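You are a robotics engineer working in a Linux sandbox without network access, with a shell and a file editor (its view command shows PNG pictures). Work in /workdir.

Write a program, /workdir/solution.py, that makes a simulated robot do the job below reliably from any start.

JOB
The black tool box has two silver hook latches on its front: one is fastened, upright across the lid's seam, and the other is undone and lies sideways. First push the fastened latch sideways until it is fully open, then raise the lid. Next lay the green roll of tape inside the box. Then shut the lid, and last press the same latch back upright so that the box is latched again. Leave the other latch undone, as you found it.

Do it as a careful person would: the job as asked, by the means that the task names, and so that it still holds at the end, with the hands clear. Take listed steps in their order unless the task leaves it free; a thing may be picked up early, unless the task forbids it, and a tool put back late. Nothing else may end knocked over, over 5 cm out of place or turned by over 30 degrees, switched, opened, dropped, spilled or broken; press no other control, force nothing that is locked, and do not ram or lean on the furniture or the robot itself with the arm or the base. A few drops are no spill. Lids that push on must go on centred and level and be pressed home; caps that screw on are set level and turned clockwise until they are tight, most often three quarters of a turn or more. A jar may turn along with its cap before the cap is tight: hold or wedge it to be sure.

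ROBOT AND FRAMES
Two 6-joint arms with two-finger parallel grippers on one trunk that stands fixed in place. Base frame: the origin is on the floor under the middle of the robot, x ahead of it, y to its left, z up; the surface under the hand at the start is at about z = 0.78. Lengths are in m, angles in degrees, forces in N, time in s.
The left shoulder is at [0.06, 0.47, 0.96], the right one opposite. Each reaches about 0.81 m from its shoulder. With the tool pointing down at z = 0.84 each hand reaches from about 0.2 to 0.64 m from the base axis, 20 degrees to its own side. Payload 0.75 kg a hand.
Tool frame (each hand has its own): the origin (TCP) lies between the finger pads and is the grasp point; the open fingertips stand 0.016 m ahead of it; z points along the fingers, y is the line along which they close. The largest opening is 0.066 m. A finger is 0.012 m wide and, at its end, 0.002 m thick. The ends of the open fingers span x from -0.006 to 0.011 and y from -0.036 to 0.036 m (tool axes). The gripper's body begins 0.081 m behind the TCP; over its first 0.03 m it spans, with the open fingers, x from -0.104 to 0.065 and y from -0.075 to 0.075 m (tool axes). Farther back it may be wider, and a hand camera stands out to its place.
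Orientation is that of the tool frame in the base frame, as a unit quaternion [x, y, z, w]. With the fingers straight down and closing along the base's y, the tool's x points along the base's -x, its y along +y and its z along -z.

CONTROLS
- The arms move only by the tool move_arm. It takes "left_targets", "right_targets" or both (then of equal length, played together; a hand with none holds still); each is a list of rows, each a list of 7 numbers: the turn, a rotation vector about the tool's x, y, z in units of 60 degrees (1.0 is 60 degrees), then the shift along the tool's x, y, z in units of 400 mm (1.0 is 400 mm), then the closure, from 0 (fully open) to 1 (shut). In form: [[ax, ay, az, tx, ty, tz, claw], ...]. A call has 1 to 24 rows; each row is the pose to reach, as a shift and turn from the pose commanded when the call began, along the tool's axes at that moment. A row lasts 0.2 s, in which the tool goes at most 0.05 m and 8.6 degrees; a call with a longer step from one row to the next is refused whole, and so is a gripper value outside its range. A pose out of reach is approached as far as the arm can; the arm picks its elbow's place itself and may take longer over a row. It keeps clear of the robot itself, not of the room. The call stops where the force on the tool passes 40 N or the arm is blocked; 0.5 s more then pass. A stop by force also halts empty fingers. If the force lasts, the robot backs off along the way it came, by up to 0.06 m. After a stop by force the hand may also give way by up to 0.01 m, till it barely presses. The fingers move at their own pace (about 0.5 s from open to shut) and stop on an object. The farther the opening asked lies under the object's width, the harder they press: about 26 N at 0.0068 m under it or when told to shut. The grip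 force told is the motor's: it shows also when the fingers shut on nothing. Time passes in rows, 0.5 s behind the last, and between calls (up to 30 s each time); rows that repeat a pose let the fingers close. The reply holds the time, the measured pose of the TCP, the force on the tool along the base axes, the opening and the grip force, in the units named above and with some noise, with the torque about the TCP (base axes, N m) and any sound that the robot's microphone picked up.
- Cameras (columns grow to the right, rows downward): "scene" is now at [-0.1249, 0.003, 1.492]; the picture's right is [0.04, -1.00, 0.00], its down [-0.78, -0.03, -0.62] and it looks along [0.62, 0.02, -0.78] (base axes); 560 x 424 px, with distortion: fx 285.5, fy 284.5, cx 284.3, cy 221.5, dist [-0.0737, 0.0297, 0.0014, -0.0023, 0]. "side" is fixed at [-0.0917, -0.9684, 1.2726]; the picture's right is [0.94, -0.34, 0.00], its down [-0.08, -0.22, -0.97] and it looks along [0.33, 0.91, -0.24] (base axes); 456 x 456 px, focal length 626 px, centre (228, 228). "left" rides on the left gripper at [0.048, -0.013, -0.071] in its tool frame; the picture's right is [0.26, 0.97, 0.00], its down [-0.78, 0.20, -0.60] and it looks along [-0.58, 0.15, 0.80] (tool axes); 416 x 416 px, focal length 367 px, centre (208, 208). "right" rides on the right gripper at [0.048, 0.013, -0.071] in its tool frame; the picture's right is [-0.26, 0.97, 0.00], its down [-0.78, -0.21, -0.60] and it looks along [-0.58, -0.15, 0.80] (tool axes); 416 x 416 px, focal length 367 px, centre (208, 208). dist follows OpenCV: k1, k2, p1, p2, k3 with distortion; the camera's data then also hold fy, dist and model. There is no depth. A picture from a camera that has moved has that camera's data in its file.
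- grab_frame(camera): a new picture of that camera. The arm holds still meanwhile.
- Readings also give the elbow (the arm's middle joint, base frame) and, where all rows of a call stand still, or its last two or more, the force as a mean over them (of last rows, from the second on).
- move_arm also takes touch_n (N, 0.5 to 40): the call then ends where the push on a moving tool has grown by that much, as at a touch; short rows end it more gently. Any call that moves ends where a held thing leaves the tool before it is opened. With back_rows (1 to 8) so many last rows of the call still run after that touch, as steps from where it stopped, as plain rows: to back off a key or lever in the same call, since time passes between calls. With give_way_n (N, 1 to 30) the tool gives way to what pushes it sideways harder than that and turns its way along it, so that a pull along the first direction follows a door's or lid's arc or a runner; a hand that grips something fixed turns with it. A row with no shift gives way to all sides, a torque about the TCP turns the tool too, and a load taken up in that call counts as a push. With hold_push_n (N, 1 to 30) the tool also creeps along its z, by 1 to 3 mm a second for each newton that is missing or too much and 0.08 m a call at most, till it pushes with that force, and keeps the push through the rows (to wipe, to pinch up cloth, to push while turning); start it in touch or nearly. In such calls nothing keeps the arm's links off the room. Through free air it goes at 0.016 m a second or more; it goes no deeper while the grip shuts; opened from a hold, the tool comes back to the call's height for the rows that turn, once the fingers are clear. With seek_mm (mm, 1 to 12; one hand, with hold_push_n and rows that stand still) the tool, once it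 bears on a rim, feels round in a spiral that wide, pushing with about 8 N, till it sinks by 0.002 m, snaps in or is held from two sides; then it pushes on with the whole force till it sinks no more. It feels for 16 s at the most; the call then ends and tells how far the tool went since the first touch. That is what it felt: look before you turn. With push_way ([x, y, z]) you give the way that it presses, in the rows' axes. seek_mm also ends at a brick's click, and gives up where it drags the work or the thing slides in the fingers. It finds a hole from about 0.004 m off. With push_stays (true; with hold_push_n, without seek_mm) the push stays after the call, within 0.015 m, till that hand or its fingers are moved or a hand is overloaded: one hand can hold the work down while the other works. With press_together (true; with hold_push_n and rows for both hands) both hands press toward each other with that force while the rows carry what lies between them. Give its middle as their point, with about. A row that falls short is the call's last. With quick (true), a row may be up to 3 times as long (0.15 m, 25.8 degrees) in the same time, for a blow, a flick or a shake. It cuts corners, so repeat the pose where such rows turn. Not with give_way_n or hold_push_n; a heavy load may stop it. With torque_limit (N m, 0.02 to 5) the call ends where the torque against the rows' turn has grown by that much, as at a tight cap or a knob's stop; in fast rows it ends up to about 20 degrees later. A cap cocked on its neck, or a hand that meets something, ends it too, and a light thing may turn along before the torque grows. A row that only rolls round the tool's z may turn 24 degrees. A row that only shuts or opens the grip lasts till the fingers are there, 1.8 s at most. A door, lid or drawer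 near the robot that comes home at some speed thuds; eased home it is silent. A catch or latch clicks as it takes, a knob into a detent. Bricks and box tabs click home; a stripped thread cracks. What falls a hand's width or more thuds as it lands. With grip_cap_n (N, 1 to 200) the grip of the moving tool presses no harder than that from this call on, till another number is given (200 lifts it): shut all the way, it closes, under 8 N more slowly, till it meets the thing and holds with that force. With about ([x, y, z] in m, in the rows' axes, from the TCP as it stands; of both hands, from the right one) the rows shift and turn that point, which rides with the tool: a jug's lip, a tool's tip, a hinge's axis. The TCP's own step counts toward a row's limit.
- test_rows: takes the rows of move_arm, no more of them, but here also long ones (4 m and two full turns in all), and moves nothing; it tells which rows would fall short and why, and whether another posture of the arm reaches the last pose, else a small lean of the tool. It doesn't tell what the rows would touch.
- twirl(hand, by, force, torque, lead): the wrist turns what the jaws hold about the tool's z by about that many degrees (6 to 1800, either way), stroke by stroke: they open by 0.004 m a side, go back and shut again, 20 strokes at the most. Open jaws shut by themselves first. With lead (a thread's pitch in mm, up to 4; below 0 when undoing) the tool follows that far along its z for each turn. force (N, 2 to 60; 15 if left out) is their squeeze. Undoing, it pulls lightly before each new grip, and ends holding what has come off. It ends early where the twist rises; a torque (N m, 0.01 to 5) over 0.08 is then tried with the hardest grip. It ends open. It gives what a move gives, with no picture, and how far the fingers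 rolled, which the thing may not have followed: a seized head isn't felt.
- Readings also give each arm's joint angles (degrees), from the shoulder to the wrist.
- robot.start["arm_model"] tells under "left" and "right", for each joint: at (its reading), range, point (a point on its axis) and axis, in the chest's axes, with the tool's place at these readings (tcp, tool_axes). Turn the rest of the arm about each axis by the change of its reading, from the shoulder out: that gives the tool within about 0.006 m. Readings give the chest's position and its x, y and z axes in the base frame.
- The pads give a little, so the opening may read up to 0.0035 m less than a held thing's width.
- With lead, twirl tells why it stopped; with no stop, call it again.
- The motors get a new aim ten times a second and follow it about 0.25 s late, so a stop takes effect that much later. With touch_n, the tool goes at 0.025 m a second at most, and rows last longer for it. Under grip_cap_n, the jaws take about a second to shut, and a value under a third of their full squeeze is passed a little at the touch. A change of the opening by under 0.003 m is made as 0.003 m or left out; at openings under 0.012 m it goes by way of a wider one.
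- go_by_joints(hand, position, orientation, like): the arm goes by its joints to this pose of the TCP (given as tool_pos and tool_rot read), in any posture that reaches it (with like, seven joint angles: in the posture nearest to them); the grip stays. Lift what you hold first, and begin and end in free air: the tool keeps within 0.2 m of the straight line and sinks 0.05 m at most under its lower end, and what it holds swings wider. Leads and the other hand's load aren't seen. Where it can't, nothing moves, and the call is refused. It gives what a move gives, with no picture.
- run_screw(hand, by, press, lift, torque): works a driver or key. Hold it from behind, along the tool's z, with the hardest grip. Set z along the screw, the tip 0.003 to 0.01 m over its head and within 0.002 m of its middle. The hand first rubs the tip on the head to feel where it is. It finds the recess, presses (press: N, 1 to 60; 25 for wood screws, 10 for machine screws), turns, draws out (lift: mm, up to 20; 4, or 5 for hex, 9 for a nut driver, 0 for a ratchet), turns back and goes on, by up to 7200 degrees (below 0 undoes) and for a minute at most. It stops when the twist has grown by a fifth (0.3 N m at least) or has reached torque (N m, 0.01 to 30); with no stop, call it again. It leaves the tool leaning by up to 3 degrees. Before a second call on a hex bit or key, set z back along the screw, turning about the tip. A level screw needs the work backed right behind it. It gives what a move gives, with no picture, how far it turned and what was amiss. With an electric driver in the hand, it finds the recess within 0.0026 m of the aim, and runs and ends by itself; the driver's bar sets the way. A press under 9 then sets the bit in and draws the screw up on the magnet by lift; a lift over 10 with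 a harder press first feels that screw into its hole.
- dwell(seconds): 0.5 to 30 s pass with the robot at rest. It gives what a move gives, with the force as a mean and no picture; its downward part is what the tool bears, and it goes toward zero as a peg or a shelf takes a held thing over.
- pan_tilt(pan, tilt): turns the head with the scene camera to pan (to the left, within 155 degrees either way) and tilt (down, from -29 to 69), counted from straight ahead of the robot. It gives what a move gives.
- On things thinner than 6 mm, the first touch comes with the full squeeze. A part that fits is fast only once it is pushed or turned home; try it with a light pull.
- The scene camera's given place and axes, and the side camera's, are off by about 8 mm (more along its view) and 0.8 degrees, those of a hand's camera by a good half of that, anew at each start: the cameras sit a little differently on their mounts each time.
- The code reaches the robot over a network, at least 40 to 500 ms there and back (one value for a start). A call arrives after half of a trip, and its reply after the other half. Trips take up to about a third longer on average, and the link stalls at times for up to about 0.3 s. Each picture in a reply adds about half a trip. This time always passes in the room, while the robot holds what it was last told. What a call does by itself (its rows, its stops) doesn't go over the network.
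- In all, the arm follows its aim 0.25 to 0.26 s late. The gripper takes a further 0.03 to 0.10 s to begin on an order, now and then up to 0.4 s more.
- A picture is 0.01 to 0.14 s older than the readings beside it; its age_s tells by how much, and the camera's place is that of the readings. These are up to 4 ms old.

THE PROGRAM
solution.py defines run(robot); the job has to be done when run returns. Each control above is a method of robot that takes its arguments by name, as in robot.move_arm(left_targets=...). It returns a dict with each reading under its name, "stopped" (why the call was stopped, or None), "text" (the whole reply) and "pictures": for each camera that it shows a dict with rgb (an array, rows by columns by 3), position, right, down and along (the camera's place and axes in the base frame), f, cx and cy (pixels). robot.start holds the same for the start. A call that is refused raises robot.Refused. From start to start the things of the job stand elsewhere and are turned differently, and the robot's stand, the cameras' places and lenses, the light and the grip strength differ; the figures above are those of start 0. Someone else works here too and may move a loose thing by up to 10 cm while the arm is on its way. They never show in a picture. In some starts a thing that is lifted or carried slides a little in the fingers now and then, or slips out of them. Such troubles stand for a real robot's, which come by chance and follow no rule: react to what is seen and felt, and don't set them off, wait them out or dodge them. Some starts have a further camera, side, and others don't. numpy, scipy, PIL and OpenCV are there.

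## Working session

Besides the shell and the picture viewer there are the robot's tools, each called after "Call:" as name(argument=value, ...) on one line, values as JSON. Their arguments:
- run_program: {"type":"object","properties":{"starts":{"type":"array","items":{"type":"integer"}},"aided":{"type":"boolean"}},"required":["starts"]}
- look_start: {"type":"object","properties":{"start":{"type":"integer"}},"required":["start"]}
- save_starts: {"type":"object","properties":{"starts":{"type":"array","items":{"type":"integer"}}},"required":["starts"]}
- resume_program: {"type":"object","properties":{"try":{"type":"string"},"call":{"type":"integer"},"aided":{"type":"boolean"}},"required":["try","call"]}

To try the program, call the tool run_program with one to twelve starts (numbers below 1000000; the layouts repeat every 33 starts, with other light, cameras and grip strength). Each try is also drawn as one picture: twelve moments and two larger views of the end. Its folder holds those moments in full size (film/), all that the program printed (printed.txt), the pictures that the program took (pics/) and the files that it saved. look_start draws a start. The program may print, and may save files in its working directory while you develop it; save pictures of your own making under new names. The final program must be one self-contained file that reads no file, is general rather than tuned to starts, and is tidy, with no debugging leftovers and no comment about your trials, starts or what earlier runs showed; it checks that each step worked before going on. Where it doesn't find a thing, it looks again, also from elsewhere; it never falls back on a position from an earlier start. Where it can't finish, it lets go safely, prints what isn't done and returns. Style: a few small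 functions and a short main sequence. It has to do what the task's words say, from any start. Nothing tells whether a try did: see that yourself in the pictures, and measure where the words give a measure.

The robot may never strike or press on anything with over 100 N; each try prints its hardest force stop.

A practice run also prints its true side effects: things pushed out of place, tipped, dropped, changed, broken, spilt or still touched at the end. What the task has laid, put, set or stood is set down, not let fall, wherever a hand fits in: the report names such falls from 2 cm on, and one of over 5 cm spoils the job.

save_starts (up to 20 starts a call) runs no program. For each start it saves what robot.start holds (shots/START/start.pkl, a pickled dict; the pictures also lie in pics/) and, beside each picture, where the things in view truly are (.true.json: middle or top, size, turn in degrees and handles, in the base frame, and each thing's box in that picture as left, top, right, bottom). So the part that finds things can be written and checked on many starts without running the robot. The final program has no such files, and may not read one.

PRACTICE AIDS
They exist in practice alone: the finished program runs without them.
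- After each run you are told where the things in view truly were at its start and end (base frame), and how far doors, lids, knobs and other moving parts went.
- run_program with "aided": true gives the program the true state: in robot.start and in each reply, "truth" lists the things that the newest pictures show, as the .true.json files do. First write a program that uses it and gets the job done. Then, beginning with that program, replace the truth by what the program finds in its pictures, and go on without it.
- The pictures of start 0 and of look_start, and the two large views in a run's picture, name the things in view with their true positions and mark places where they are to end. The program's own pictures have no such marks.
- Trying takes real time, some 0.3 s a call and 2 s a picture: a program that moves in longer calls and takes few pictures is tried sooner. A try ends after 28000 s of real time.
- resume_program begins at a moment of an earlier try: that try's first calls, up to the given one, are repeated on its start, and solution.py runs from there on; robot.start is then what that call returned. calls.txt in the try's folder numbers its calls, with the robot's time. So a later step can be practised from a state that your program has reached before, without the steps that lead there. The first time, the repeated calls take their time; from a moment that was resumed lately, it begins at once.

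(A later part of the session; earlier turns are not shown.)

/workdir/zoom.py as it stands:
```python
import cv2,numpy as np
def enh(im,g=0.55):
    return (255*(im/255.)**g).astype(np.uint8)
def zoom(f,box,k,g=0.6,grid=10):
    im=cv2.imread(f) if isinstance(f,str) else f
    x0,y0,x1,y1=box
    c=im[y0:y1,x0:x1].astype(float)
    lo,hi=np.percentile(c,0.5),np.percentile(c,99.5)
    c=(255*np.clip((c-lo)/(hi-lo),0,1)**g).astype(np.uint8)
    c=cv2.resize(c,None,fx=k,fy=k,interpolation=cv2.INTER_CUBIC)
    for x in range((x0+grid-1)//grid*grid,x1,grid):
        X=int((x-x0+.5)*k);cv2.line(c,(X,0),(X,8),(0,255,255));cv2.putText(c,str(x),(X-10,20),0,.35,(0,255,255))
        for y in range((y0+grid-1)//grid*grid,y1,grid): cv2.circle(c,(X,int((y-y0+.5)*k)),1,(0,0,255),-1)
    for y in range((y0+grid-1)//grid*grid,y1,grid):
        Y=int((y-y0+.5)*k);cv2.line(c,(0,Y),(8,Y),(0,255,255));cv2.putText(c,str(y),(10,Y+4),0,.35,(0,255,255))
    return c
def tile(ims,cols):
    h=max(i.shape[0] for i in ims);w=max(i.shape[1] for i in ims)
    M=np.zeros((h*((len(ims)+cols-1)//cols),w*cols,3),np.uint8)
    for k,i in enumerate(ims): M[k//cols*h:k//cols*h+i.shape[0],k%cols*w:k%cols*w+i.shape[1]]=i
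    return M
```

Call:
run_program(starts=[1012,1013,1014,1015,1016,1017,1018,1019,1020,1021,1022,1023])

```text
start 1012: the program ran to its end; ended at 325 s after 176 calls; force stops 0; side effects: none; picture: runs/028_start1012/film.png
truly, at the start (base frame, m): right tool box hook middle [0.239, 0.097, 0.905], turned to 0.0 degrees (shut 0.0, open 90.0); tool box lid middle [0.337, 0.224, 0.947], turned to -0.0 degrees (shut 0.0, open 105.0); insulating tape middle [0.255, -0.066, 0.789], turned 53.0 degrees; left tool box hook middle [0.221, 0.302, 0.875], turned to 90.0 degrees (shut 0.0, open 90.0); tool box middle [0.339, 0.224, 0.841], turned -85.0 degrees; tin of nuts middle [0.535, 0.45, 0.8], turned -90.0 degrees; steel parts dish middle [0.57, 0.33, 0.801], turned -90.0 degrees; steel nut middle [0.55, 0.442, 0.787], turned -65.0 degrees; steel nut middle [0.535, 0.467, 0.787], turned -15.0 degrees; steel nut middle [0.55, 0.458, 0.787], turned -40.0 degrees; stick of solder middle [0.59, 0.22, 0.782], turned -84.0 degrees; spare heating element middle [0.578, 0.159, 0.793], turned 60.0 degrees
truly, at the end (base frame, m): right tool box hook middle [0.236, 0.1, 0.905], turned to 0.0 degrees (shut 0.0, open 90.0); tool box lid middle [0.338, 0.225, 0.947], turned to -0.0 degrees (shut 0.0, open 105.0); insulating tape middle [0.335, 0.168, 0.793], turned 51.0 degrees; left tool box hook middle [0.223, 0.305, 0.875], turned to 90.0 degrees (shut 0.0, open 90.0); tool box middle [0.339, 0.225, 0.841], turned -86.0 degrees
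truly, parts that move: right tool box hook turns from 0 (shut) to 90 (open) degrees: 0 at the start, 0 to 90 on the way, 0 at the end; tool box lid turns from 0 (shut) to 105 (open) degrees: -0 at the start, -0 to 105 on the way, -0 at the end; left tool box hook turns from 0 (shut) to 90 (open) degrees: 90 at the start, 90 to 90 on the way, 90 at the end; amplifier treble knob turns from -135 (shut) to 135 (open) degrees: -0 at the start, -0 to -0 on the way, -0 at the end; amplifier bass knob turns from -135 (shut) to 135 (open) degrees: -0 at the start, -0 to -0 on the way, -0 at the end; amplifier volume knob turns from -135 (shut) to 135 (open) degrees: -0 at the start, -0 to -0 on the way, -0 at the end; test bulb switch turns from -11 (shut) to 11 (open) degrees: -11 at the start, -11 to -11 on the way, -11 at the end
Done: the tape is in the box, and the box is shut and latched.

start 1013: the program ran to its end; ended at 306 s after 169 calls; force stops 0; side effects: none; picture: runs/028_start1013/film.png
truly, at the start (base frame, m): right tool box hook middle [0.279, -0.018, 0.905], turned to 0.0 degrees (shut 0.0, open 90.0); tool box lid middle [0.388, 0.1, 0.947], turned to -0.0 degrees (shut 0.0, open 105.0); insulating tape middle [0.363, -0.25, 0.789], turned 120.0 degrees; left tool box hook middle [0.279, 0.188, 0.875], turned to 90.0 degrees (shut 0.0, open 90.0); tool box middle [0.39, 0.1, 0.841], turned -90.0 degrees
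truly, at the end (base frame, m): right tool box hook middle [0.278, -0.015, 0.905], turned to 0.0 degrees (shut 0.0, open 90.0); tool box lid middle [0.389, 0.102, 0.947], turned to -0.0 degrees (shut 0.0, open 105.0); insulating tape middle [0.382, 0.048, 0.793], turned 118.0 degrees; left tool box hook middle [0.281, 0.191, 0.875], turned to 90.0 degrees (shut 0.0, open 90.0); tool box middle [0.391, 0.102, 0.841], turned -91.0 degrees
truly, parts that move: right tool box hook turns from 0 (shut) to 90 (open) degrees: 0 at the start, 0 to 90 on the way, 0 at the end; tool box lid turns from 0 (shut) to 105 (open) degrees: -0 at the start, -0 to 105 on the way, -0 at the end; left tool box hook turns from 0 (shut) to 90 (open) degrees: 90 at the start, 90 to 90 on the way, 90 at the end; amplifier treble knob turns from -135 (shut) to 135 (open) degrees: -0 at the start, -0 to -0 on the way, -0 at the end; test bulb switch turns from -11 (shut) to 11 (open) degrees: -11 at the start, -11 to -11 on the way, -11 at the end; amplifier bass knob turns from -135 (shut) to 135 (open) degrees: -0 at the start, -0 to -0 on the way, -0 at the end; amplifier volume knob turns from -135 (shut) to 135 (open) degrees: -0 at the start, -0 to -0 on the way, -0 at the end
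Done: the tape is in the box, and the box is shut and latched.

start 1014: the program ran to its end; ended at 289 s after 170 calls; force stops 0; side effects: none; picture: runs/028_start1014/film.png
truly, at the start (base frame, m): right tool box hook middle [0.279, 0.032, 0.905], turned to 0.0 degrees (shut 0.0, open 90.0); tool box lid middle [0.388, 0.15, 0.947], turned to -0.0 degrees (shut 0.0, open 105.0); insulating tape middle [0.351, -0.177, 0.789], turned -10.0 degrees; left tool box hook middle [0.279, 0.238, 0.875], turned to 90.0 degrees (shut 0.0, open 90.0); tool box middle [0.39, 0.15, 0.841], turned -90.0 degrees; steel parts dish middle [0.57, 0.28, 0.801], turned -90.0 degrees; soldering iron rest middle [0.569, -0.03, 0.8], turned -90.0 degrees
truly, at the end (base frame, m): right tool box hook middle [0.277, 0.033, 0.905], turned to 0.0 degrees (shut 0.0, open 90.0); tool box lid middle [0.388, 0.15, 0.947], turned to -0.0 degrees (shut 0.0, open 105.0); insulating tape middle [0.37, 0.1, 0.793], turned -10.0 degrees; left tool box hook middle [0.28, 0.239, 0.875], turned to 90.0 degrees (shut 0.0, open 90.0); tool box middle [0.39, 0.15, 0.841], turned -91.0 degrees
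truly, parts that move: right tool box hook turns from 0 (shut) to 90 (open) degrees: 0 at the start, 0 to 90 on the way, 0 at the end; tool box lid turns from 0 (shut) to 105 (open) degrees: -0 at the start, -0 to 105 on the way, -0 at the end; left tool box hook turns from 0 (shut) to 90 (open) degrees: 90 at the start, 90 to 90 on the way, 90 at the end; amplifier treble knob turns from -135 (shut) to 135 (open) degrees: -0 at the start, -0 to -0 on the way, -0 at the end; amplifier bass knob turns from -135 (shut) to 135 (open) degrees: -0 at the start, -0 to -0 on the way, -0 at the end; amplifier volume knob turns from -135 (shut) to 135 (open) degrees: -0 at the start, -0 to -0 on the way, -0 at the end; test bulb switch turns from -11 (shut) to 11 (open) degrees: -11 at the start, -11 to -11 on the way, -11 at the end
Done: the tape is in the box, and the box is shut and latched.

start 1015: the program ran to its end; ended at 343 s after 173 calls; force stops 0; side effects: none; picture: runs/028_start1015/film.png
truly, at the start (base frame, m): right tool box hook middle [0.292, 0.0, 0.905], turned to 0.0 degrees (shut 0.0, open 90.0); tool box lid middle [0.368, 0.142, 0.947], turned to -0.0 degrees (shut 0.0, open 105.0); insulating tape middle [0.413, -0.298, 0.789], turned -37.0 degrees; left tool box hook middle [0.241, 0.2, 0.875], turned to 90.0 degrees (shut 0.0, open 90.0); tool box middle [0.37, 0.143, 0.841], turned -76.0 degrees
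truly, at the end (base frame, m): right tool box hook middle [0.29, 0.003, 0.905], turned to 0.0 degrees (shut 0.0, open 90.0); tool box lid middle [0.368, 0.144, 0.947], turned to -0.0 degrees (shut 0.0, open 105.0); insulating tape middle [0.37, 0.093, 0.793], turned -36.0 degrees; left tool box hook middle [0.241, 0.203, 0.875], turned to 90.0 degrees (shut 0.0, open 90.0); tool box middle [0.37, 0.145, 0.841], turned -76.0 degrees
truly, parts that move: right tool box hook turns from 0 (shut) to 90 (open) degrees: 0 at the start, 0 to 90 on the way, 0 at the end; tool box lid turns from 0 (shut) to 105 (open) degrees: -0 at the start, -0 to 105 on the way, -0 at the end; left tool box hook turns from 0 (shut) to 90 (open) degrees: 90 at the start, 90 to 90 on the way, 90 at the end; amplifier treble knob turns from -135 (shut) to 135 (open) degrees: -0 at the start, -0 to -0 on the way, -0 at the end; amplifier bass knob turns from -135 (shut) to 135 (open) degrees: -0 at the start, -0 to -0 on the way, -0 at the end; test bulb switch turns from -11 (shut) to 11 (open) degrees: -11 at the start, -11 to -11 on the way, -11 at the end; amplifier volume knob turns from -135 (shut) to 135 (open) degrees: -0 at the start, -0 to -0 on the way, -0 at the end
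Done: the tape is in the box, and the box is shut and latched.

start 1016: the program ran to its end; ended at 284 s after 179 calls; force stops 0; side effects: none; picture: runs/028_start1016/film.png
truly, at the start (base frame, m): right tool box hook middle [0.329, 0.032, 0.905], turned to 0.0 degrees (shut 0.0, open 90.0); tool box lid middle [0.438, 0.15, 0.947], turned to -0.0 degrees (shut 0.0, open 105.0); insulating tape middle [0.423, -0.126, 0.789], turned -7.0 degrees; left tool box hook middle [0.329, 0.238, 0.875], turned to 90.0 degrees (shut 0.0, open 90.0); tool box middle [0.44, 0.15, 0.841], turned -90.0 degrees
truly, at the end (base frame, m): right tool box hook middle [0.327, 0.036, 0.905], turned to 0.0 degrees (shut 0.0, open 90.0); tool box lid middle [0.438, 0.152, 0.947], turned to -0.0 degrees (shut 0.0, open 105.0); insulating tape middle [0.429, 0.099, 0.793], turned -15.0 degrees; left tool box hook middle [0.331, 0.242, 0.875], turned to 90.0 degrees (shut 0.0, open 90.0); tool box middle [0.44, 0.152, 0.841], turned -91.0 degrees
truly, parts that move: right tool box hook turns from 0 (shut) to 90 (open) degrees: 0 at the start, 0 to 90 on the way, 0 at the end; tool box lid turns from 0 (shut) to 105 (open) degrees: -0 at the start, -0 to 105 on the way, -0 at the end; left tool box hook turns from 0 (shut) to 90 (open) degrees: 90 at the start, 90 to 90 on the way, 90 at the end; amplifier treble knob turns from -135 (shut) to 135 (open) degrees: -0 at the start, -0 to -0 on the way, -0 at the end; amplifier bass knob turns from -135 (shut) to 135 (open) degrees: -0 at the start, -0 to -0 on the way, -0 at the end; amplifier volume knob turns from -135 (shut) to 135 (open) degrees: -0 at the start, -0 to -0 on the way, -0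 at the end; test bulb switch turns from -11 (shut) to 11 (open) degrees: -11 at the start, -11 to -11 on the way, -11 at the end
stow_tape, try 1: the tape has been moved
Done: the tape is in the box, and the box is shut and latched.

start 1017: the program ran to its end; ended at 315 s after 172 calls; force stops 0; side effects: none; picture: runs/028_start1017/film.png
truly, at the start (base frame, m): right tool box hook middle [0.245, 0.014, 0.905], turned to 0.0 degrees (shut 0.0, open 90.0); tool box lid middle [0.358, 0.129, 0.947], turned to -0.0 degrees (shut 0.0, open 105.0); insulating tape middle [0.254, -0.239, 0.789], turned -43.0 degrees; left tool box hook middle [0.252, 0.22, 0.875], turned to 90.0 degrees (shut 0.0, open 90.0); tool box middle [0.36, 0.129, 0.841], turned -92.0 degrees; spare heating element middle [0.578, 0.109, 0.793], turned 60.0 degrees; steel parts dish middle [0.57, 0.28, 0.801], turned -90.0 degrees; stick of solder middle [0.59, 0.17, 0.782], turned -84.0 degrees; soldering iron rest middle [0.569, -0.03, 0.8], turned -90.0 degrees
truly, at the end (base frame, m): right tool box hook middle [0.244, 0.014, 0.905], turned to 0.0 degrees (shut 0.0, open 90.0); tool box lid middle [0.358, 0.128, 0.947], turned to -0.0 degrees (shut 0.0, open 105.0); insulating tape middle [0.349, 0.077, 0.793], turned -46.0 degrees; left tool box hook middle [0.253, 0.22, 0.875], turned to 90.0 degrees (shut 0.0, open 90.0); tool box middle [0.36, 0.128, 0.841], turned -92.0 degrees; tin of nuts middle [0.535, 0.4, 0.8], turned -90.0 degrees
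truly, parts that move: right tool box hook turns from 0 (shut) to 90 (open) degrees: 0 at the start, 0 to 90 on the way, 0 at the end; tool box lid turns from 0 (shut) to 105 (open) degrees: -0 at the start, -0 to 105 on the way, -0 at the end; left tool box hook turns from 0 (shut) to 90 (open) degrees: 90 at the start, 90 to 90 on the way, 90 at the end; amplifier treble knob turns from -135 (shut) to 135 (open) degrees: -0 at the start, -0 to -0 on the way, -0 at the end; amplifier bass knob turns from -135 (shut) to 135 (open) degrees: -0 at the start, -0 to -0 on the way, -0 at the end; amplifier volume knob turns from -135 (shut) to 135 (open) degrees: -0 at the start, -0 to -0 on the way, -0 at the end; test bulb switch turns from -11 (shut) to 11 (open) degrees: -11 at the start, -11 to -11 on the way, -11 at the end
Done: the tape is in the box, and the box is shut and latched.

start 1018: the program ran to its end; ended at 303 s after 179 calls; force stops 0; side effects: none; picture: runs/028_start1018/film.png
truly, at the start (base frame, m): right tool box hook middle [0.287, 0.005, 0.905], turned to 0.0 degrees (shut 0.0, open 90.0); tool box lid middle [0.373, 0.141, 0.947], turned to -0.0 degrees (shut 0.0, open 105.0); insulating tape middle [0.468, -0.243, 0.789], turned -133.0 degrees; tool box top [0.375, 0.141, 0.784], turned -80.0 degrees; left tool box hook middle [0.251, 0.208, 0.875], turned to 90.0 degrees (shut 0.0, open 90.0); tool box middle [0.375, 0.141, 0.841], turned -80.0 degrees
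truly, at the end (base frame, m): right tool box hook middle [0.284, 0.007, 0.905], turned to 0.0 degrees (shut 0.0, open 90.0); tool box lid middle [0.373, 0.141, 0.947], turned to -0.0 degrees (shut 0.0, open 105.0); insulating tape middle [0.373, 0.085, 0.793], turned -131.0 degrees; left tool box hook middle [0.252, 0.211, 0.875], turned to 90.0 degrees (shut 0.0, open 90.0); tool box middle [0.375, 0.142, 0.841], turned -81.0 degrees
truly, parts that move: right tool box hook turns from 0 (shut) to 90 (open) degrees: 0 at the start, 0 to 90 on the way, 0 at the end; tool box lid turns from 0 (shut) to 105 (open) degrees: -0 at the start, -0 to 105 on the way, -0 at the end; left tool box hook turns from 0 (shut) to 90 (open) degrees: 90 at the start, 90 to 90 on the way, 90 at the end; amplifier treble knob turns from -135 (shut) to 135 (open) degrees: -0 at the start, -0 to -0 on the way, -0 at the end; amplifier bass knob turns from -135 (shut) to 135 (open) degrees: -0 at the start, -0 to -0 on the way, -0 at the end; amplifier volume knob turns from -135 (shut) to 135 (open) degrees: -0 at the start, -0 to -0 on the way, -0 at the end; test bulb switch turns from -11 (shut) to 11 (open) degrees: -11 at the start, -11 to -11 on the way, -11 at the end
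Done: the tape is in the box, and the box is shut and latched.

start 1019: the program ran to its end; ended at 354 s after 193 calls; force stops 0; side effects: tool box was pushed out of place; picture: runs/028_start1019/film.png
truly, at the start (base frame, m): right tool box hook middle [0.228, -0.005, 0.905], turned to 0.0 degrees (shut 0.0, open 90.0); tool box lid middle [0.344, 0.106, 0.947], turned to -0.0 degrees (shut 0.0, open 105.0); insulating tape middle [0.499, -0.183, 0.789], turned 16.0 degrees; left tool box hook middle [0.241, 0.2, 0.875], turned to 90.0 degrees (shut 0.0, open 90.0); tool box middle [0.346, 0.106, 0.841], turned -94.0 degrees
truly, at the end (base frame, m): right tool box hook middle [0.241, 0.179, 0.905], turned to 0.0 degrees (shut 0.0, open 90.0); tool box lid middle [0.358, 0.289, 0.947], turned to -0.0 degrees (shut 0.0, open 105.0); insulating tape middle [0.333, 0.058, 0.789], turned 8.0 degrees; left tool box hook middle [0.256, 0.385, 0.875], turned to 90.0 degrees (shut 0.0, open 90.0); tool box middle [0.36, 0.289, 0.841], turned -94.0 degrees; fan capacitor middle [0.726, -0.129, 0.849], turned -90.0 degrees; soldering iron rest middle [0.619, -0.03, 0.8], turned -90.0 degrees; mains transformer middle [0.72, -0.123, 0.81], turned -79.0 degrees
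truly, parts that move: right tool box hook turns from 0 (shut) to 90 (open) degrees: 0 at the start, 0 to 90 on the way, 0 at the end; tool box lid turns from 0 (shut) to 105 (open) degrees: -0 at the start, -0 to 105 on the way, -0 at the end; left tool box hook turns from 0 (shut) to 90 (open) degrees: 90 at the start, 90 to 90 on the way, 90 at the end; amplifier volume knob turns from -135 (shut) to 135 (open) degrees: -0 at the start, -0 to -0 on the way, -0 at the end; amplifier bass knob turns from -135 (shut) to 135 (open) degrees: -0 at the start, -0 to -0 on the way, -0 at the end; test bulb switch turns from -11 (shut) to 11 (open) degrees: -11 at the start, -11 to -11 on the way, -11 at the end; amplifier treble knob turns from -135 (shut) to 135 (open) degrees: -0 at the start, -0 to -0 on the way, -0 at the end; test board main switch turns from -8 (shut) to 8 (open) degrees: -8 at the start, -8 to -8 on the way, -8 at the end
stow_tape, try 1: the tape has been moved
stow_tape, try 2: the box is not to be seen
Done: the tape is in the box, and the box is shut and latched.

start 1020: the program ran to its end; ended at 298 s after 170 calls; force stops 0; side effects: none; picture: runs/028_start1020/film.png
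truly, at the start (base frame, m): right tool box hook middle [0.279, 0.031, 0.905], turned to 0.0 degrees (shut 0.0, open 90.0); tool box lid middle [0.388, 0.15, 0.947], turned to -0.0 degrees (shut 0.0, open 105.0); insulating tape middle [0.265, -0.217, 0.789], turned -12.0 degrees; left tool box hook middle [0.279, 0.237, 0.875], turned to 90.0 degrees (shut 0.0, open 90.0); tool box middle [0.39, 0.15, 0.841], turned -90.0 degrees; steel parts dish middle [0.57, 0.28, 0.801], turned -90.0 degrees; soldering iron rest middle [0.569, -0.03, 0.8], turned -90.0 degrees
truly, at the end (base frame, m): right tool box hook middle [0.278, 0.034, 0.905], turned to 0.0 degrees (shut 0.0, open 90.0); tool box lid middle [0.388, 0.151, 0.947], turned to -0.0 degrees (shut 0.0, open 105.0); insulating tape middle [0.382, 0.097, 0.793], turned -16.0 degrees; left tool box hook middle [0.28, 0.24, 0.875], turned to 90.0 degrees (shut 0.0, open 90.0); tool box middle [0.39, 0.151, 0.841], turned -91.0 degrees
truly, parts that move: right tool box hook turns from 0 (shut) to 90 (open) degrees: 0 at the start, 0 to 90 on the way, 0 at the end; tool box lid turns from 0 (shut) to 105 (open) degrees: -0 at the start, -0 to 105 on the way, -0 at the end; left tool box hook turns from 0 (shut) to 90 (open) degrees: 90 at the start, 90 to 90 on the way, 90 at the end; amplifier treble knob turns from -135 (shut) to 135 (open) degrees: -0 at the start, -0 to -0 on the way, -0 at the end; amplifier bass knob turns from -135 (shut) to 135 (open) degrees: -0 at the start, -0 to -0 on the way, -0 at the end; amplifier volume knob turns from -135 (shut) to 135 (open) degrees: -0 at the start, -0 to -0 on the way, -0 at the end; test bulb switch turns from -11 (shut) to 11 (open) degrees: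 -11 at the start, -11 to -11 on the way, -11 at the end
Done: the tape is in the box, and the box is shut and latched.

start 1021: the program ran to its end; ended at 355 s after 175 calls; force stops 0; side effects: none; picture: runs/028_start1021/film.png
truly, at the start (base frame, m): right tool box hook middle [0.279, 0.031, 0.905], turned to 0.0 degrees (shut 0.0, open 90.0); tool box lid middle [0.388, 0.15, 0.947], turned to -0.0 degrees (shut 0.0, open 105.0); insulating tape middle [0.299, -0.203, 0.789], turned 173.0 degrees; left tool box hook middle [0.279, 0.237, 0.875], turned to 90.0 degrees (shut 0.0, open 90.0); tool box middle [0.39, 0.15, 0.841], turned -90.0 degrees; soldering iron rest middle [0.569, -0.03, 0.8], turned -90.0 degrees
truly, at the end (base frame, m): right tool box hook middle [0.278, 0.034, 0.905], turned to 0.0 degrees (shut 0.0, open 90.0); tool box lid middle [0.388, 0.151, 0.947], turned to -0.0 degrees (shut 0.0, open 105.0); insulating tape middle [0.373, 0.103, 0.793], turned 169.0 degrees; left tool box hook middle [0.28, 0.24, 0.875], turned to 90.0 degrees (shut 0.0, open 90.0); tool box middle [0.39, 0.151, 0.841], turned -91.0 degrees
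truly, parts that move: right tool box hook turns from 0 (shut) to 90 (open) degrees: 0 at the start, 0 to 90 on the way, 0 at the end; tool box lid turns from 0 (shut) to 105 (open) degrees: -0 at the start, -0 to 105 on the way, -0 at the end; left tool box hook turns from 0 (shut) to 90 (open) degrees: 90 at the start, 90 to 90 on the way, 90 at the end; amplifier treble knob turns from -135 (shut) to 135 (open) degrees: -0 at the start, -0 to -0 on the way, -0 at the end; test bulb switch turns from -11 (shut) to 11 (open) degrees: -11 at the start, -11 to -11 on the way, -11 at the end; amplifier bass knob turns from -135 (shut) to 135 (open) degrees: -0 at the start, -0 to -0 on the way, -0 at the end; amplifier volume knob turns from -135 (shut) to 135 (open) degrees: -0 at the start, -0 to -0 on the way, -0 at the end
Done: the tape is in the box, and the box is shut and latched.

start 1022: the program ran to its end; ended at 280 s after 172 calls; force stops 0; side effects: none; picture: runs/028_start1022/film.png
truly, at the start (base frame, m): right tool box hook middle [0.225, 0.054, 0.905], turned to 0.0 degrees (shut 0.0, open 90.0); tool box lid middle [0.318, 0.186, 0.947], turned to -0.0 degrees (shut 0.0, open 105.0); insulating tape middle [0.343, -0.085, 0.789], turned -78.0 degrees; left tool box hook middle [0.199, 0.259, 0.875], turned to 90.0 degrees (shut 0.0, open 90.0); tool box middle [0.32, 0.186, 0.841], turned -83.0 degrees; tin of nuts middle [0.535, 0.4, 0.8], turned -90.0 degrees; steel parts dish middle [0.57, 0.28, 0.801], turned -90.0 degrees; steel nut middle [0.535, 0.417, 0.787], turned -15.0 degrees; steel nut middle [0.55, 0.392, 0.787], turned -65.0 degrees; steel nut middle [0.55, 0.408, 0.787], turned -40.0 degrees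; stick of solder middle [0.59, 0.17, 0.782], turned -84.0 degrees; spare heating element middle [0.578, 0.109, 0.793], turned 60.0 degrees; torch middle [0.57, 0.52, 0.802], turned -10.0 degrees
truly, at the end (base frame, m): right tool box hook middle [0.222, 0.058, 0.905], turned to 0.0 degrees (shut 0.0, open 90.0); tool box lid middle [0.317, 0.188, 0.947], turned to -0.0 degrees (shut 0.0, open 105.0); insulating tape middle [0.317, 0.135, 0.793], turned -76.0 degrees; left tool box hook middle [0.199, 0.263, 0.875], turned to 90.0 degrees (shut 0.0, open 90.0); tool box middle [0.319, 0.188, 0.841], turned -84.0 degrees; tin of nuts middle [0.535, 0.4, 0.8], turned -90.0 degrees
truly, parts that move: right tool box hook turns from 0 (shut) to 90 (open) degrees: 0 at the start, 0 to 90 on the way, 0 at the end; tool box lid turns from 0 (shut) to 105 (open) degrees: -0 at the start, -0 to 105 on the way, -0 at the end; left tool box hook turns from 0 (shut) to 90 (open) degrees: 90 at the start, 90 to 90 on the way, 90 at the end; amplifier treble knob turns from -135 (shut) to 135 (open) degrees: -0 at the start, -0 to -0 on the way, -0 at the end; amplifier bass knob turns from -135 (shut) to 135 (open) degrees: -0 at the start, -0 to -0 on the way, -0 at the end; amplifier volume knob turns from -135 (shut) to 135 (open) degrees: -0 at the start, -0 to -0 on the way, -0 at the end; test bulb switch turns from -11 (shut) to 11 (open) degrees: -11 at the start, -11 to -11 on the way, -11 at the end
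Done: the tape is in the box, and the box is shut and latched.

start 1023: the program ran to its end; ended at 306 s after 174 calls; force stops 0; side effects: none; picture: runs/028_start1023/film.png
truly, at the start (base frame, m): right tool box hook middle [0.279, 0.032, 0.905], turned to 0.0 degrees (shut 0.0, open 90.0); tool box lid middle [0.388, 0.15, 0.947], turned to -0.0 degrees (shut 0.0, open 105.0); insulating tape middle [0.409, -0.116, 0.789], turned -10.0 degrees; left tool box hook middle [0.279, 0.238, 0.875], turned to 90.0 degrees (shut 0.0, open 90.0); tool box middle [0.39, 0.15, 0.841], turned -90.0 degrees; steel parts dish middle [0.57, 0.28, 0.801], turned -90.0 degrees; spare heating element middle [0.578, 0.109, 0.793], turned 60.0 degrees; soldering iron rest middle [0.569, -0.03, 0.8], turned -90.0 degrees
truly, at the end (base frame, m): right tool box hook middle [0.278, 0.036, 0.905], turned to 0.0 degrees (shut 0.0, open 90.0); tool box lid middle [0.389, 0.153, 0.947], turned to -0.0 degrees (shut 0.0, open 105.0); insulating tape middle [0.38, 0.101, 0.793], turned -12.0 degrees; left tool box hook middle [0.282, 0.242, 0.875], turned to 90.0 degrees (shut 0.0, open 90.0); tool box middle [0.391, 0.153, 0.841], turned -91.0 degrees
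truly, parts that move: right tool box hook turns from 0 (shut) to 90 (open) degrees: 0 at the start, 0 to 90 on the way, 0 at the end; tool box lid turns from 0 (shut) to 105 (open) degrees: -0 at the start, -0 to 105 on the way, -0 at the end; left tool box hook turns from 0 (shut) to 90 (open) degrees: 90 at the start, 90 to 90 on the way, 90 at the end; amplifier treble knob turns from -135 (shut) to 135 (open) degrees: -0 at the start, -0 to -0 on the way, -0 at the end; amplifier bass knob turns from -135 (shut) to 135 (open) degrees: -0 at the start, -0 to -0 on the way, -0 at the end; amplifier volume knob turns from -135 (shut) to 135 (open) degrees: -0 at the start, -0 to -0 on the way, -0 at the end; test bulb switch turns from -11 (shut) to 11 (open) degrees: -11 at the start, -11 to -11 on the way, -11 at the end
Done: the tape is in the box, and the box is shut and latched.
```

View /workdir/runs/028_start1019/film.png

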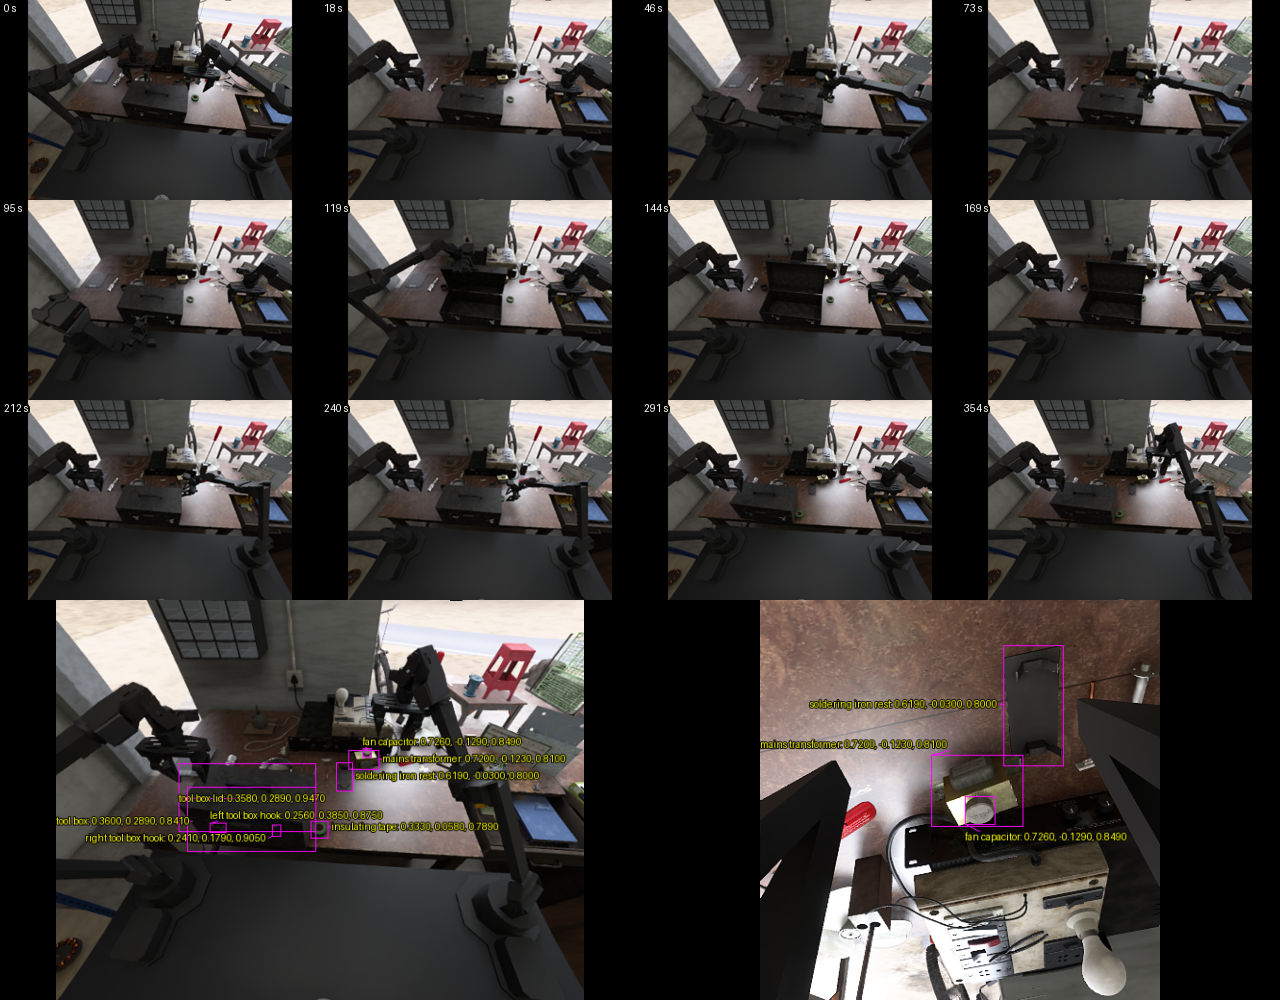

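```bash
cd /workdir && cat runs/028_start1019/printed.txt && ls runs/028_start1019 runs/028_start1019/pics | head -150 && cut -c1-200 runs/028_start1019/calls.txt | sed -n 60,150p
```

```text
stow_tape, try 1: the tape has been moved
stow_tape, try 2: the box is not to be seen
Done: the tape is in the box, and the box is shut and latched.
runs/028_start1019:
calls.txt
film
film.png
pics
printed.txt
solution.py

runs/028_start1019/pics:
000_left.json
000_left.png
000_right.json
000_right.png
000_scene.json
000_scene.png
000_side.json
000_side.png
005_scene.json
005_scene.png
007_left.json
007_left.png
014_scene.json
014_scene.png
016_right.json
016_right.png
024_left.json
024_left.png
027_left.json
027_left.png
033_left.json
033_left.png
035_left.json
035_left.png
038_left.json
038_left.png
040_left.json
040_left.png
043_left.json
043_left.png
048_left.json
048_left.png
059_scene.json
059_scene.png
064_left.json
064_left.png
067_left.json
067_left.png
073_left.json
073_left.png
076_left.json
076_left.png
078_left.json
078_left.png
081_left.json
081_left.png
083_left.json
083_left.png
086_left.json
086_left.png
088_left.json
088_left.png
091_left.json
091_left.png
098_scene.json
098_scene.png
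100_scene.json
100_scene.png
101_scene.json
101_scene.png
103_right.json
103_right.png
108_right.json
108_right.png
111_right.json
111_right.png
117_scene.json
117_scene.png
118_scene.json
118_scene.png
120_right.json
120_right.png
126_right.json
126_right.png
129_right.json
129_right.png
140_right.json
140_right.png
142_right.json
142_right.png
153_scene.json
153_scene.png
154_scene.json
154_scene.png
156_right.json
156_right.png
161_right.json
161_right.png
167_right.json
167_right.png
177_right.json
177_right.png
186_right.json
186_right.png
192_scene.json
192_scene.png
194_scene.json
194_scene.png
196_right.json
196_right.png
203_left.json
203_left.png
206_left.json
206_left.png
208_left.json
208_left.png
211_left.json
211_left.png
213_left.json
213_left.png
215_left.json
215_left.png
219_left.json
219_left.png
60 107.0 s grab_frame
61 110.0 s move_arm
62 110.3 s grab_frame
63 113.2 s move_arm
64 113.4 s grab_frame
65 116.3 s move_arm
66 116.6 s grab_frame
67 119.5 s move_arm
68 119.8 s grab_frame
69 122.6 s move_arm
70 122.9 s grab_frame
71 129.4 s move_arm
72 129.7 s grab_frame
73 131.9 s move_arm
74 133.1 s move_arm
75 137.2 s move_arm
76 139.2 s move_arm
77 140.5 s pan_tilt
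78 140.8 s grab_frame
79 142.7 s pan_tilt
80 142.9 s grab_frame
81 143.8 s grab_frame
82 148.2 s move_arm
83 148.4 s grab_frame
84 150.9 s move_arm
85 152.1 s move_arm
86 153.2 s move_arm
87 153.5 s grab_frame
88 155.4 s move_arm
89 156.5 s move_arm
90 156.8 s grab_frame
91 158.4 s move_arm
92 162.0 s move_arm
93 165.3 s move_arm
94 166.6 s pan_tilt
95 166.9 s grab_frame
96 168.7 s grab_frame
97 172.8 s move_arm
98 173.0 s grab_frame
99 175.5 s move_arm
100 176.8 s move_arm
101 178.0 s move_arm
102 179.1 s move_arm
103 179.4 s grab_frame
104 181.3 s move_arm
105 182.4 s move_arm
106 182.7 s grab_frame
107 184.2 s move_arm
108 185.4 s move_arm
109 186.6 s move_arm
110 187.7 s move_arm
111 190.4 s move_arm
112 191.9 s move_arm
113 194.7 s move_arm
114 197.7 s move_arm
115 197.9 s grab_frame
116 201.3 s move_arm
117 201.6 s grab_frame
118 206.4 s move_arm
119 212.0 s move_arm
120 214.6 s move_arm
121 216.2 s move_arm
122 217.3 s move_arm
123 220.9 s move_arm
124 224.3 s move_arm
125 225.6 s pan_tilt
126 225.8 s grab_frame
127 227.2 s grab_frame
128 231.5 s move_arm
129 231.8 s grab_frame
130 234.3 s move_arm
131 235.5 s move_arm
132 236.7 s move_arm
133 237.9 s move_arm
134 238.1 s grab_frame
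135 240.2 s move_arm
136 241.4 s move_arm
137 242.5 s move_arm
138 243.7 s move_arm
139 244.0 s grab_frame
140 245.5 s move_arm
141 246.6 s move_arm
142 247.8 s move_arm
143 248.9 s move_arm
144 251.6 s move_arm
145 253.1 s move_arm
146 255.9 s move_arm
147 258.9 s move_arm
148 259.1 s grab_frame
149 263.4 s move_arm
150 264.9 s move_arm
```

```bash
cd /workdir && cat pick.py; cut -c1-200 runs/028_start1019/calls.txt | sed -n 150,200p; ls runs/028_start1019/pics | grep png | tail -22; python3 - <<'E'
from PIL import Image, ImageDraw
import glob
fs=sorted(glob.glob('runs/028_start1019/pics/*.png'))
fs=[f for f in fs if 98<=int(f.split('/')[-1][:3])<=196]
W=4
im=Image.new('RGB',(W*420,((len(fs)+W-1)//W)*330))
for i,f in enumerate(fs):
    a=Image.open(f).convert('RGB'); a.thumbnail((420,330))
    a=a.point(lambda v:int(255*(v/255)**0.6))
    ImageDraw.Draw(a).text((4,4),f.split('/')[-1],fill=(255,255,0))
    im.paste(a,((i%W)*420,(i//W)*330))
im.save('v/a.png');print(im.size)
E
```

```text
import sys, cv2
from zoom import tile
ims = []; cols = int(sys.argv[1])
for a in sys.argv[2:]:
    r, rest = a.split('/'); s, n = rest.split(':')
    im = cv2.imread('runs/%03d_start%s/fit_%03d.jpg' % (int(r), s, int(n))); k = 1600 / cols / im.shape[1]
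    im = cv2.resize(im, None, fx=k, fy=k, interpolation=cv2.INTER_AREA); cv2.putText(im, a, (5, 20), 0, .7, (0, 0, 255), 2); ims.append(im)
cv2.imwrite('v/a.png', tile(ims, cols))
150 264.9 s move_arm
151 268.0 s move_arm
152 270.2 s move_arm
153 271.8 s move_arm
154 277.0 s move_arm
155 279.0 s move_arm
156 279.2 s grab_frame
157 280.7 s move_arm
158 282.3 s move_arm
159 285.9 s move_arm
160 287.1 s pan_tilt
161 287.4 s grab_frame
162 290.4 s pan_tilt
163 290.7 s grab_frame
164 295.1 s move_arm
165 295.4 s grab_frame
166 298.0 s move_arm
167 299.8 s move_arm
168 301.6 s move_arm
169 304.4 s move_arm
170 307.4 s move_arm
171 307.7 s grab_frame
172 315.5 s move_arm
173 316.8 s move_arm
174 317.1 s grab_frame
175 319.2 s move_arm
176 319.5 s grab_frame
177 325.6 s move_arm
178 325.8 s grab_frame
179 328.8 s move_arm
180 329.1 s grab_frame
181 332.1 s move_arm
182 332.4 s grab_frame
183 334.6 s move_arm
184 336.1 s move_arm
185 338.9 s move_arm
186 339.2 s grab_frame
187 341.7 s move_arm
188 343.2 s move_arm
189 345.4 s move_arm
190 346.6 s move_arm
191 348.6 s move_arm
192 352.6 s move_arm
193 354.4 s move_arm
120_right.png
126_right.png
129_right.png
140_right.png
142_right.png
153_scene.png
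154_scene.png
156_right.png
161_right.png
167_right.png
177_right.png
186_right.png
192_scene.png
194_scene.png
196_right.png
203_left.png
206_left.png
208_left.png
211_left.png
213_left.png
215_left.png
219_left.png
(1680, 1980)
```

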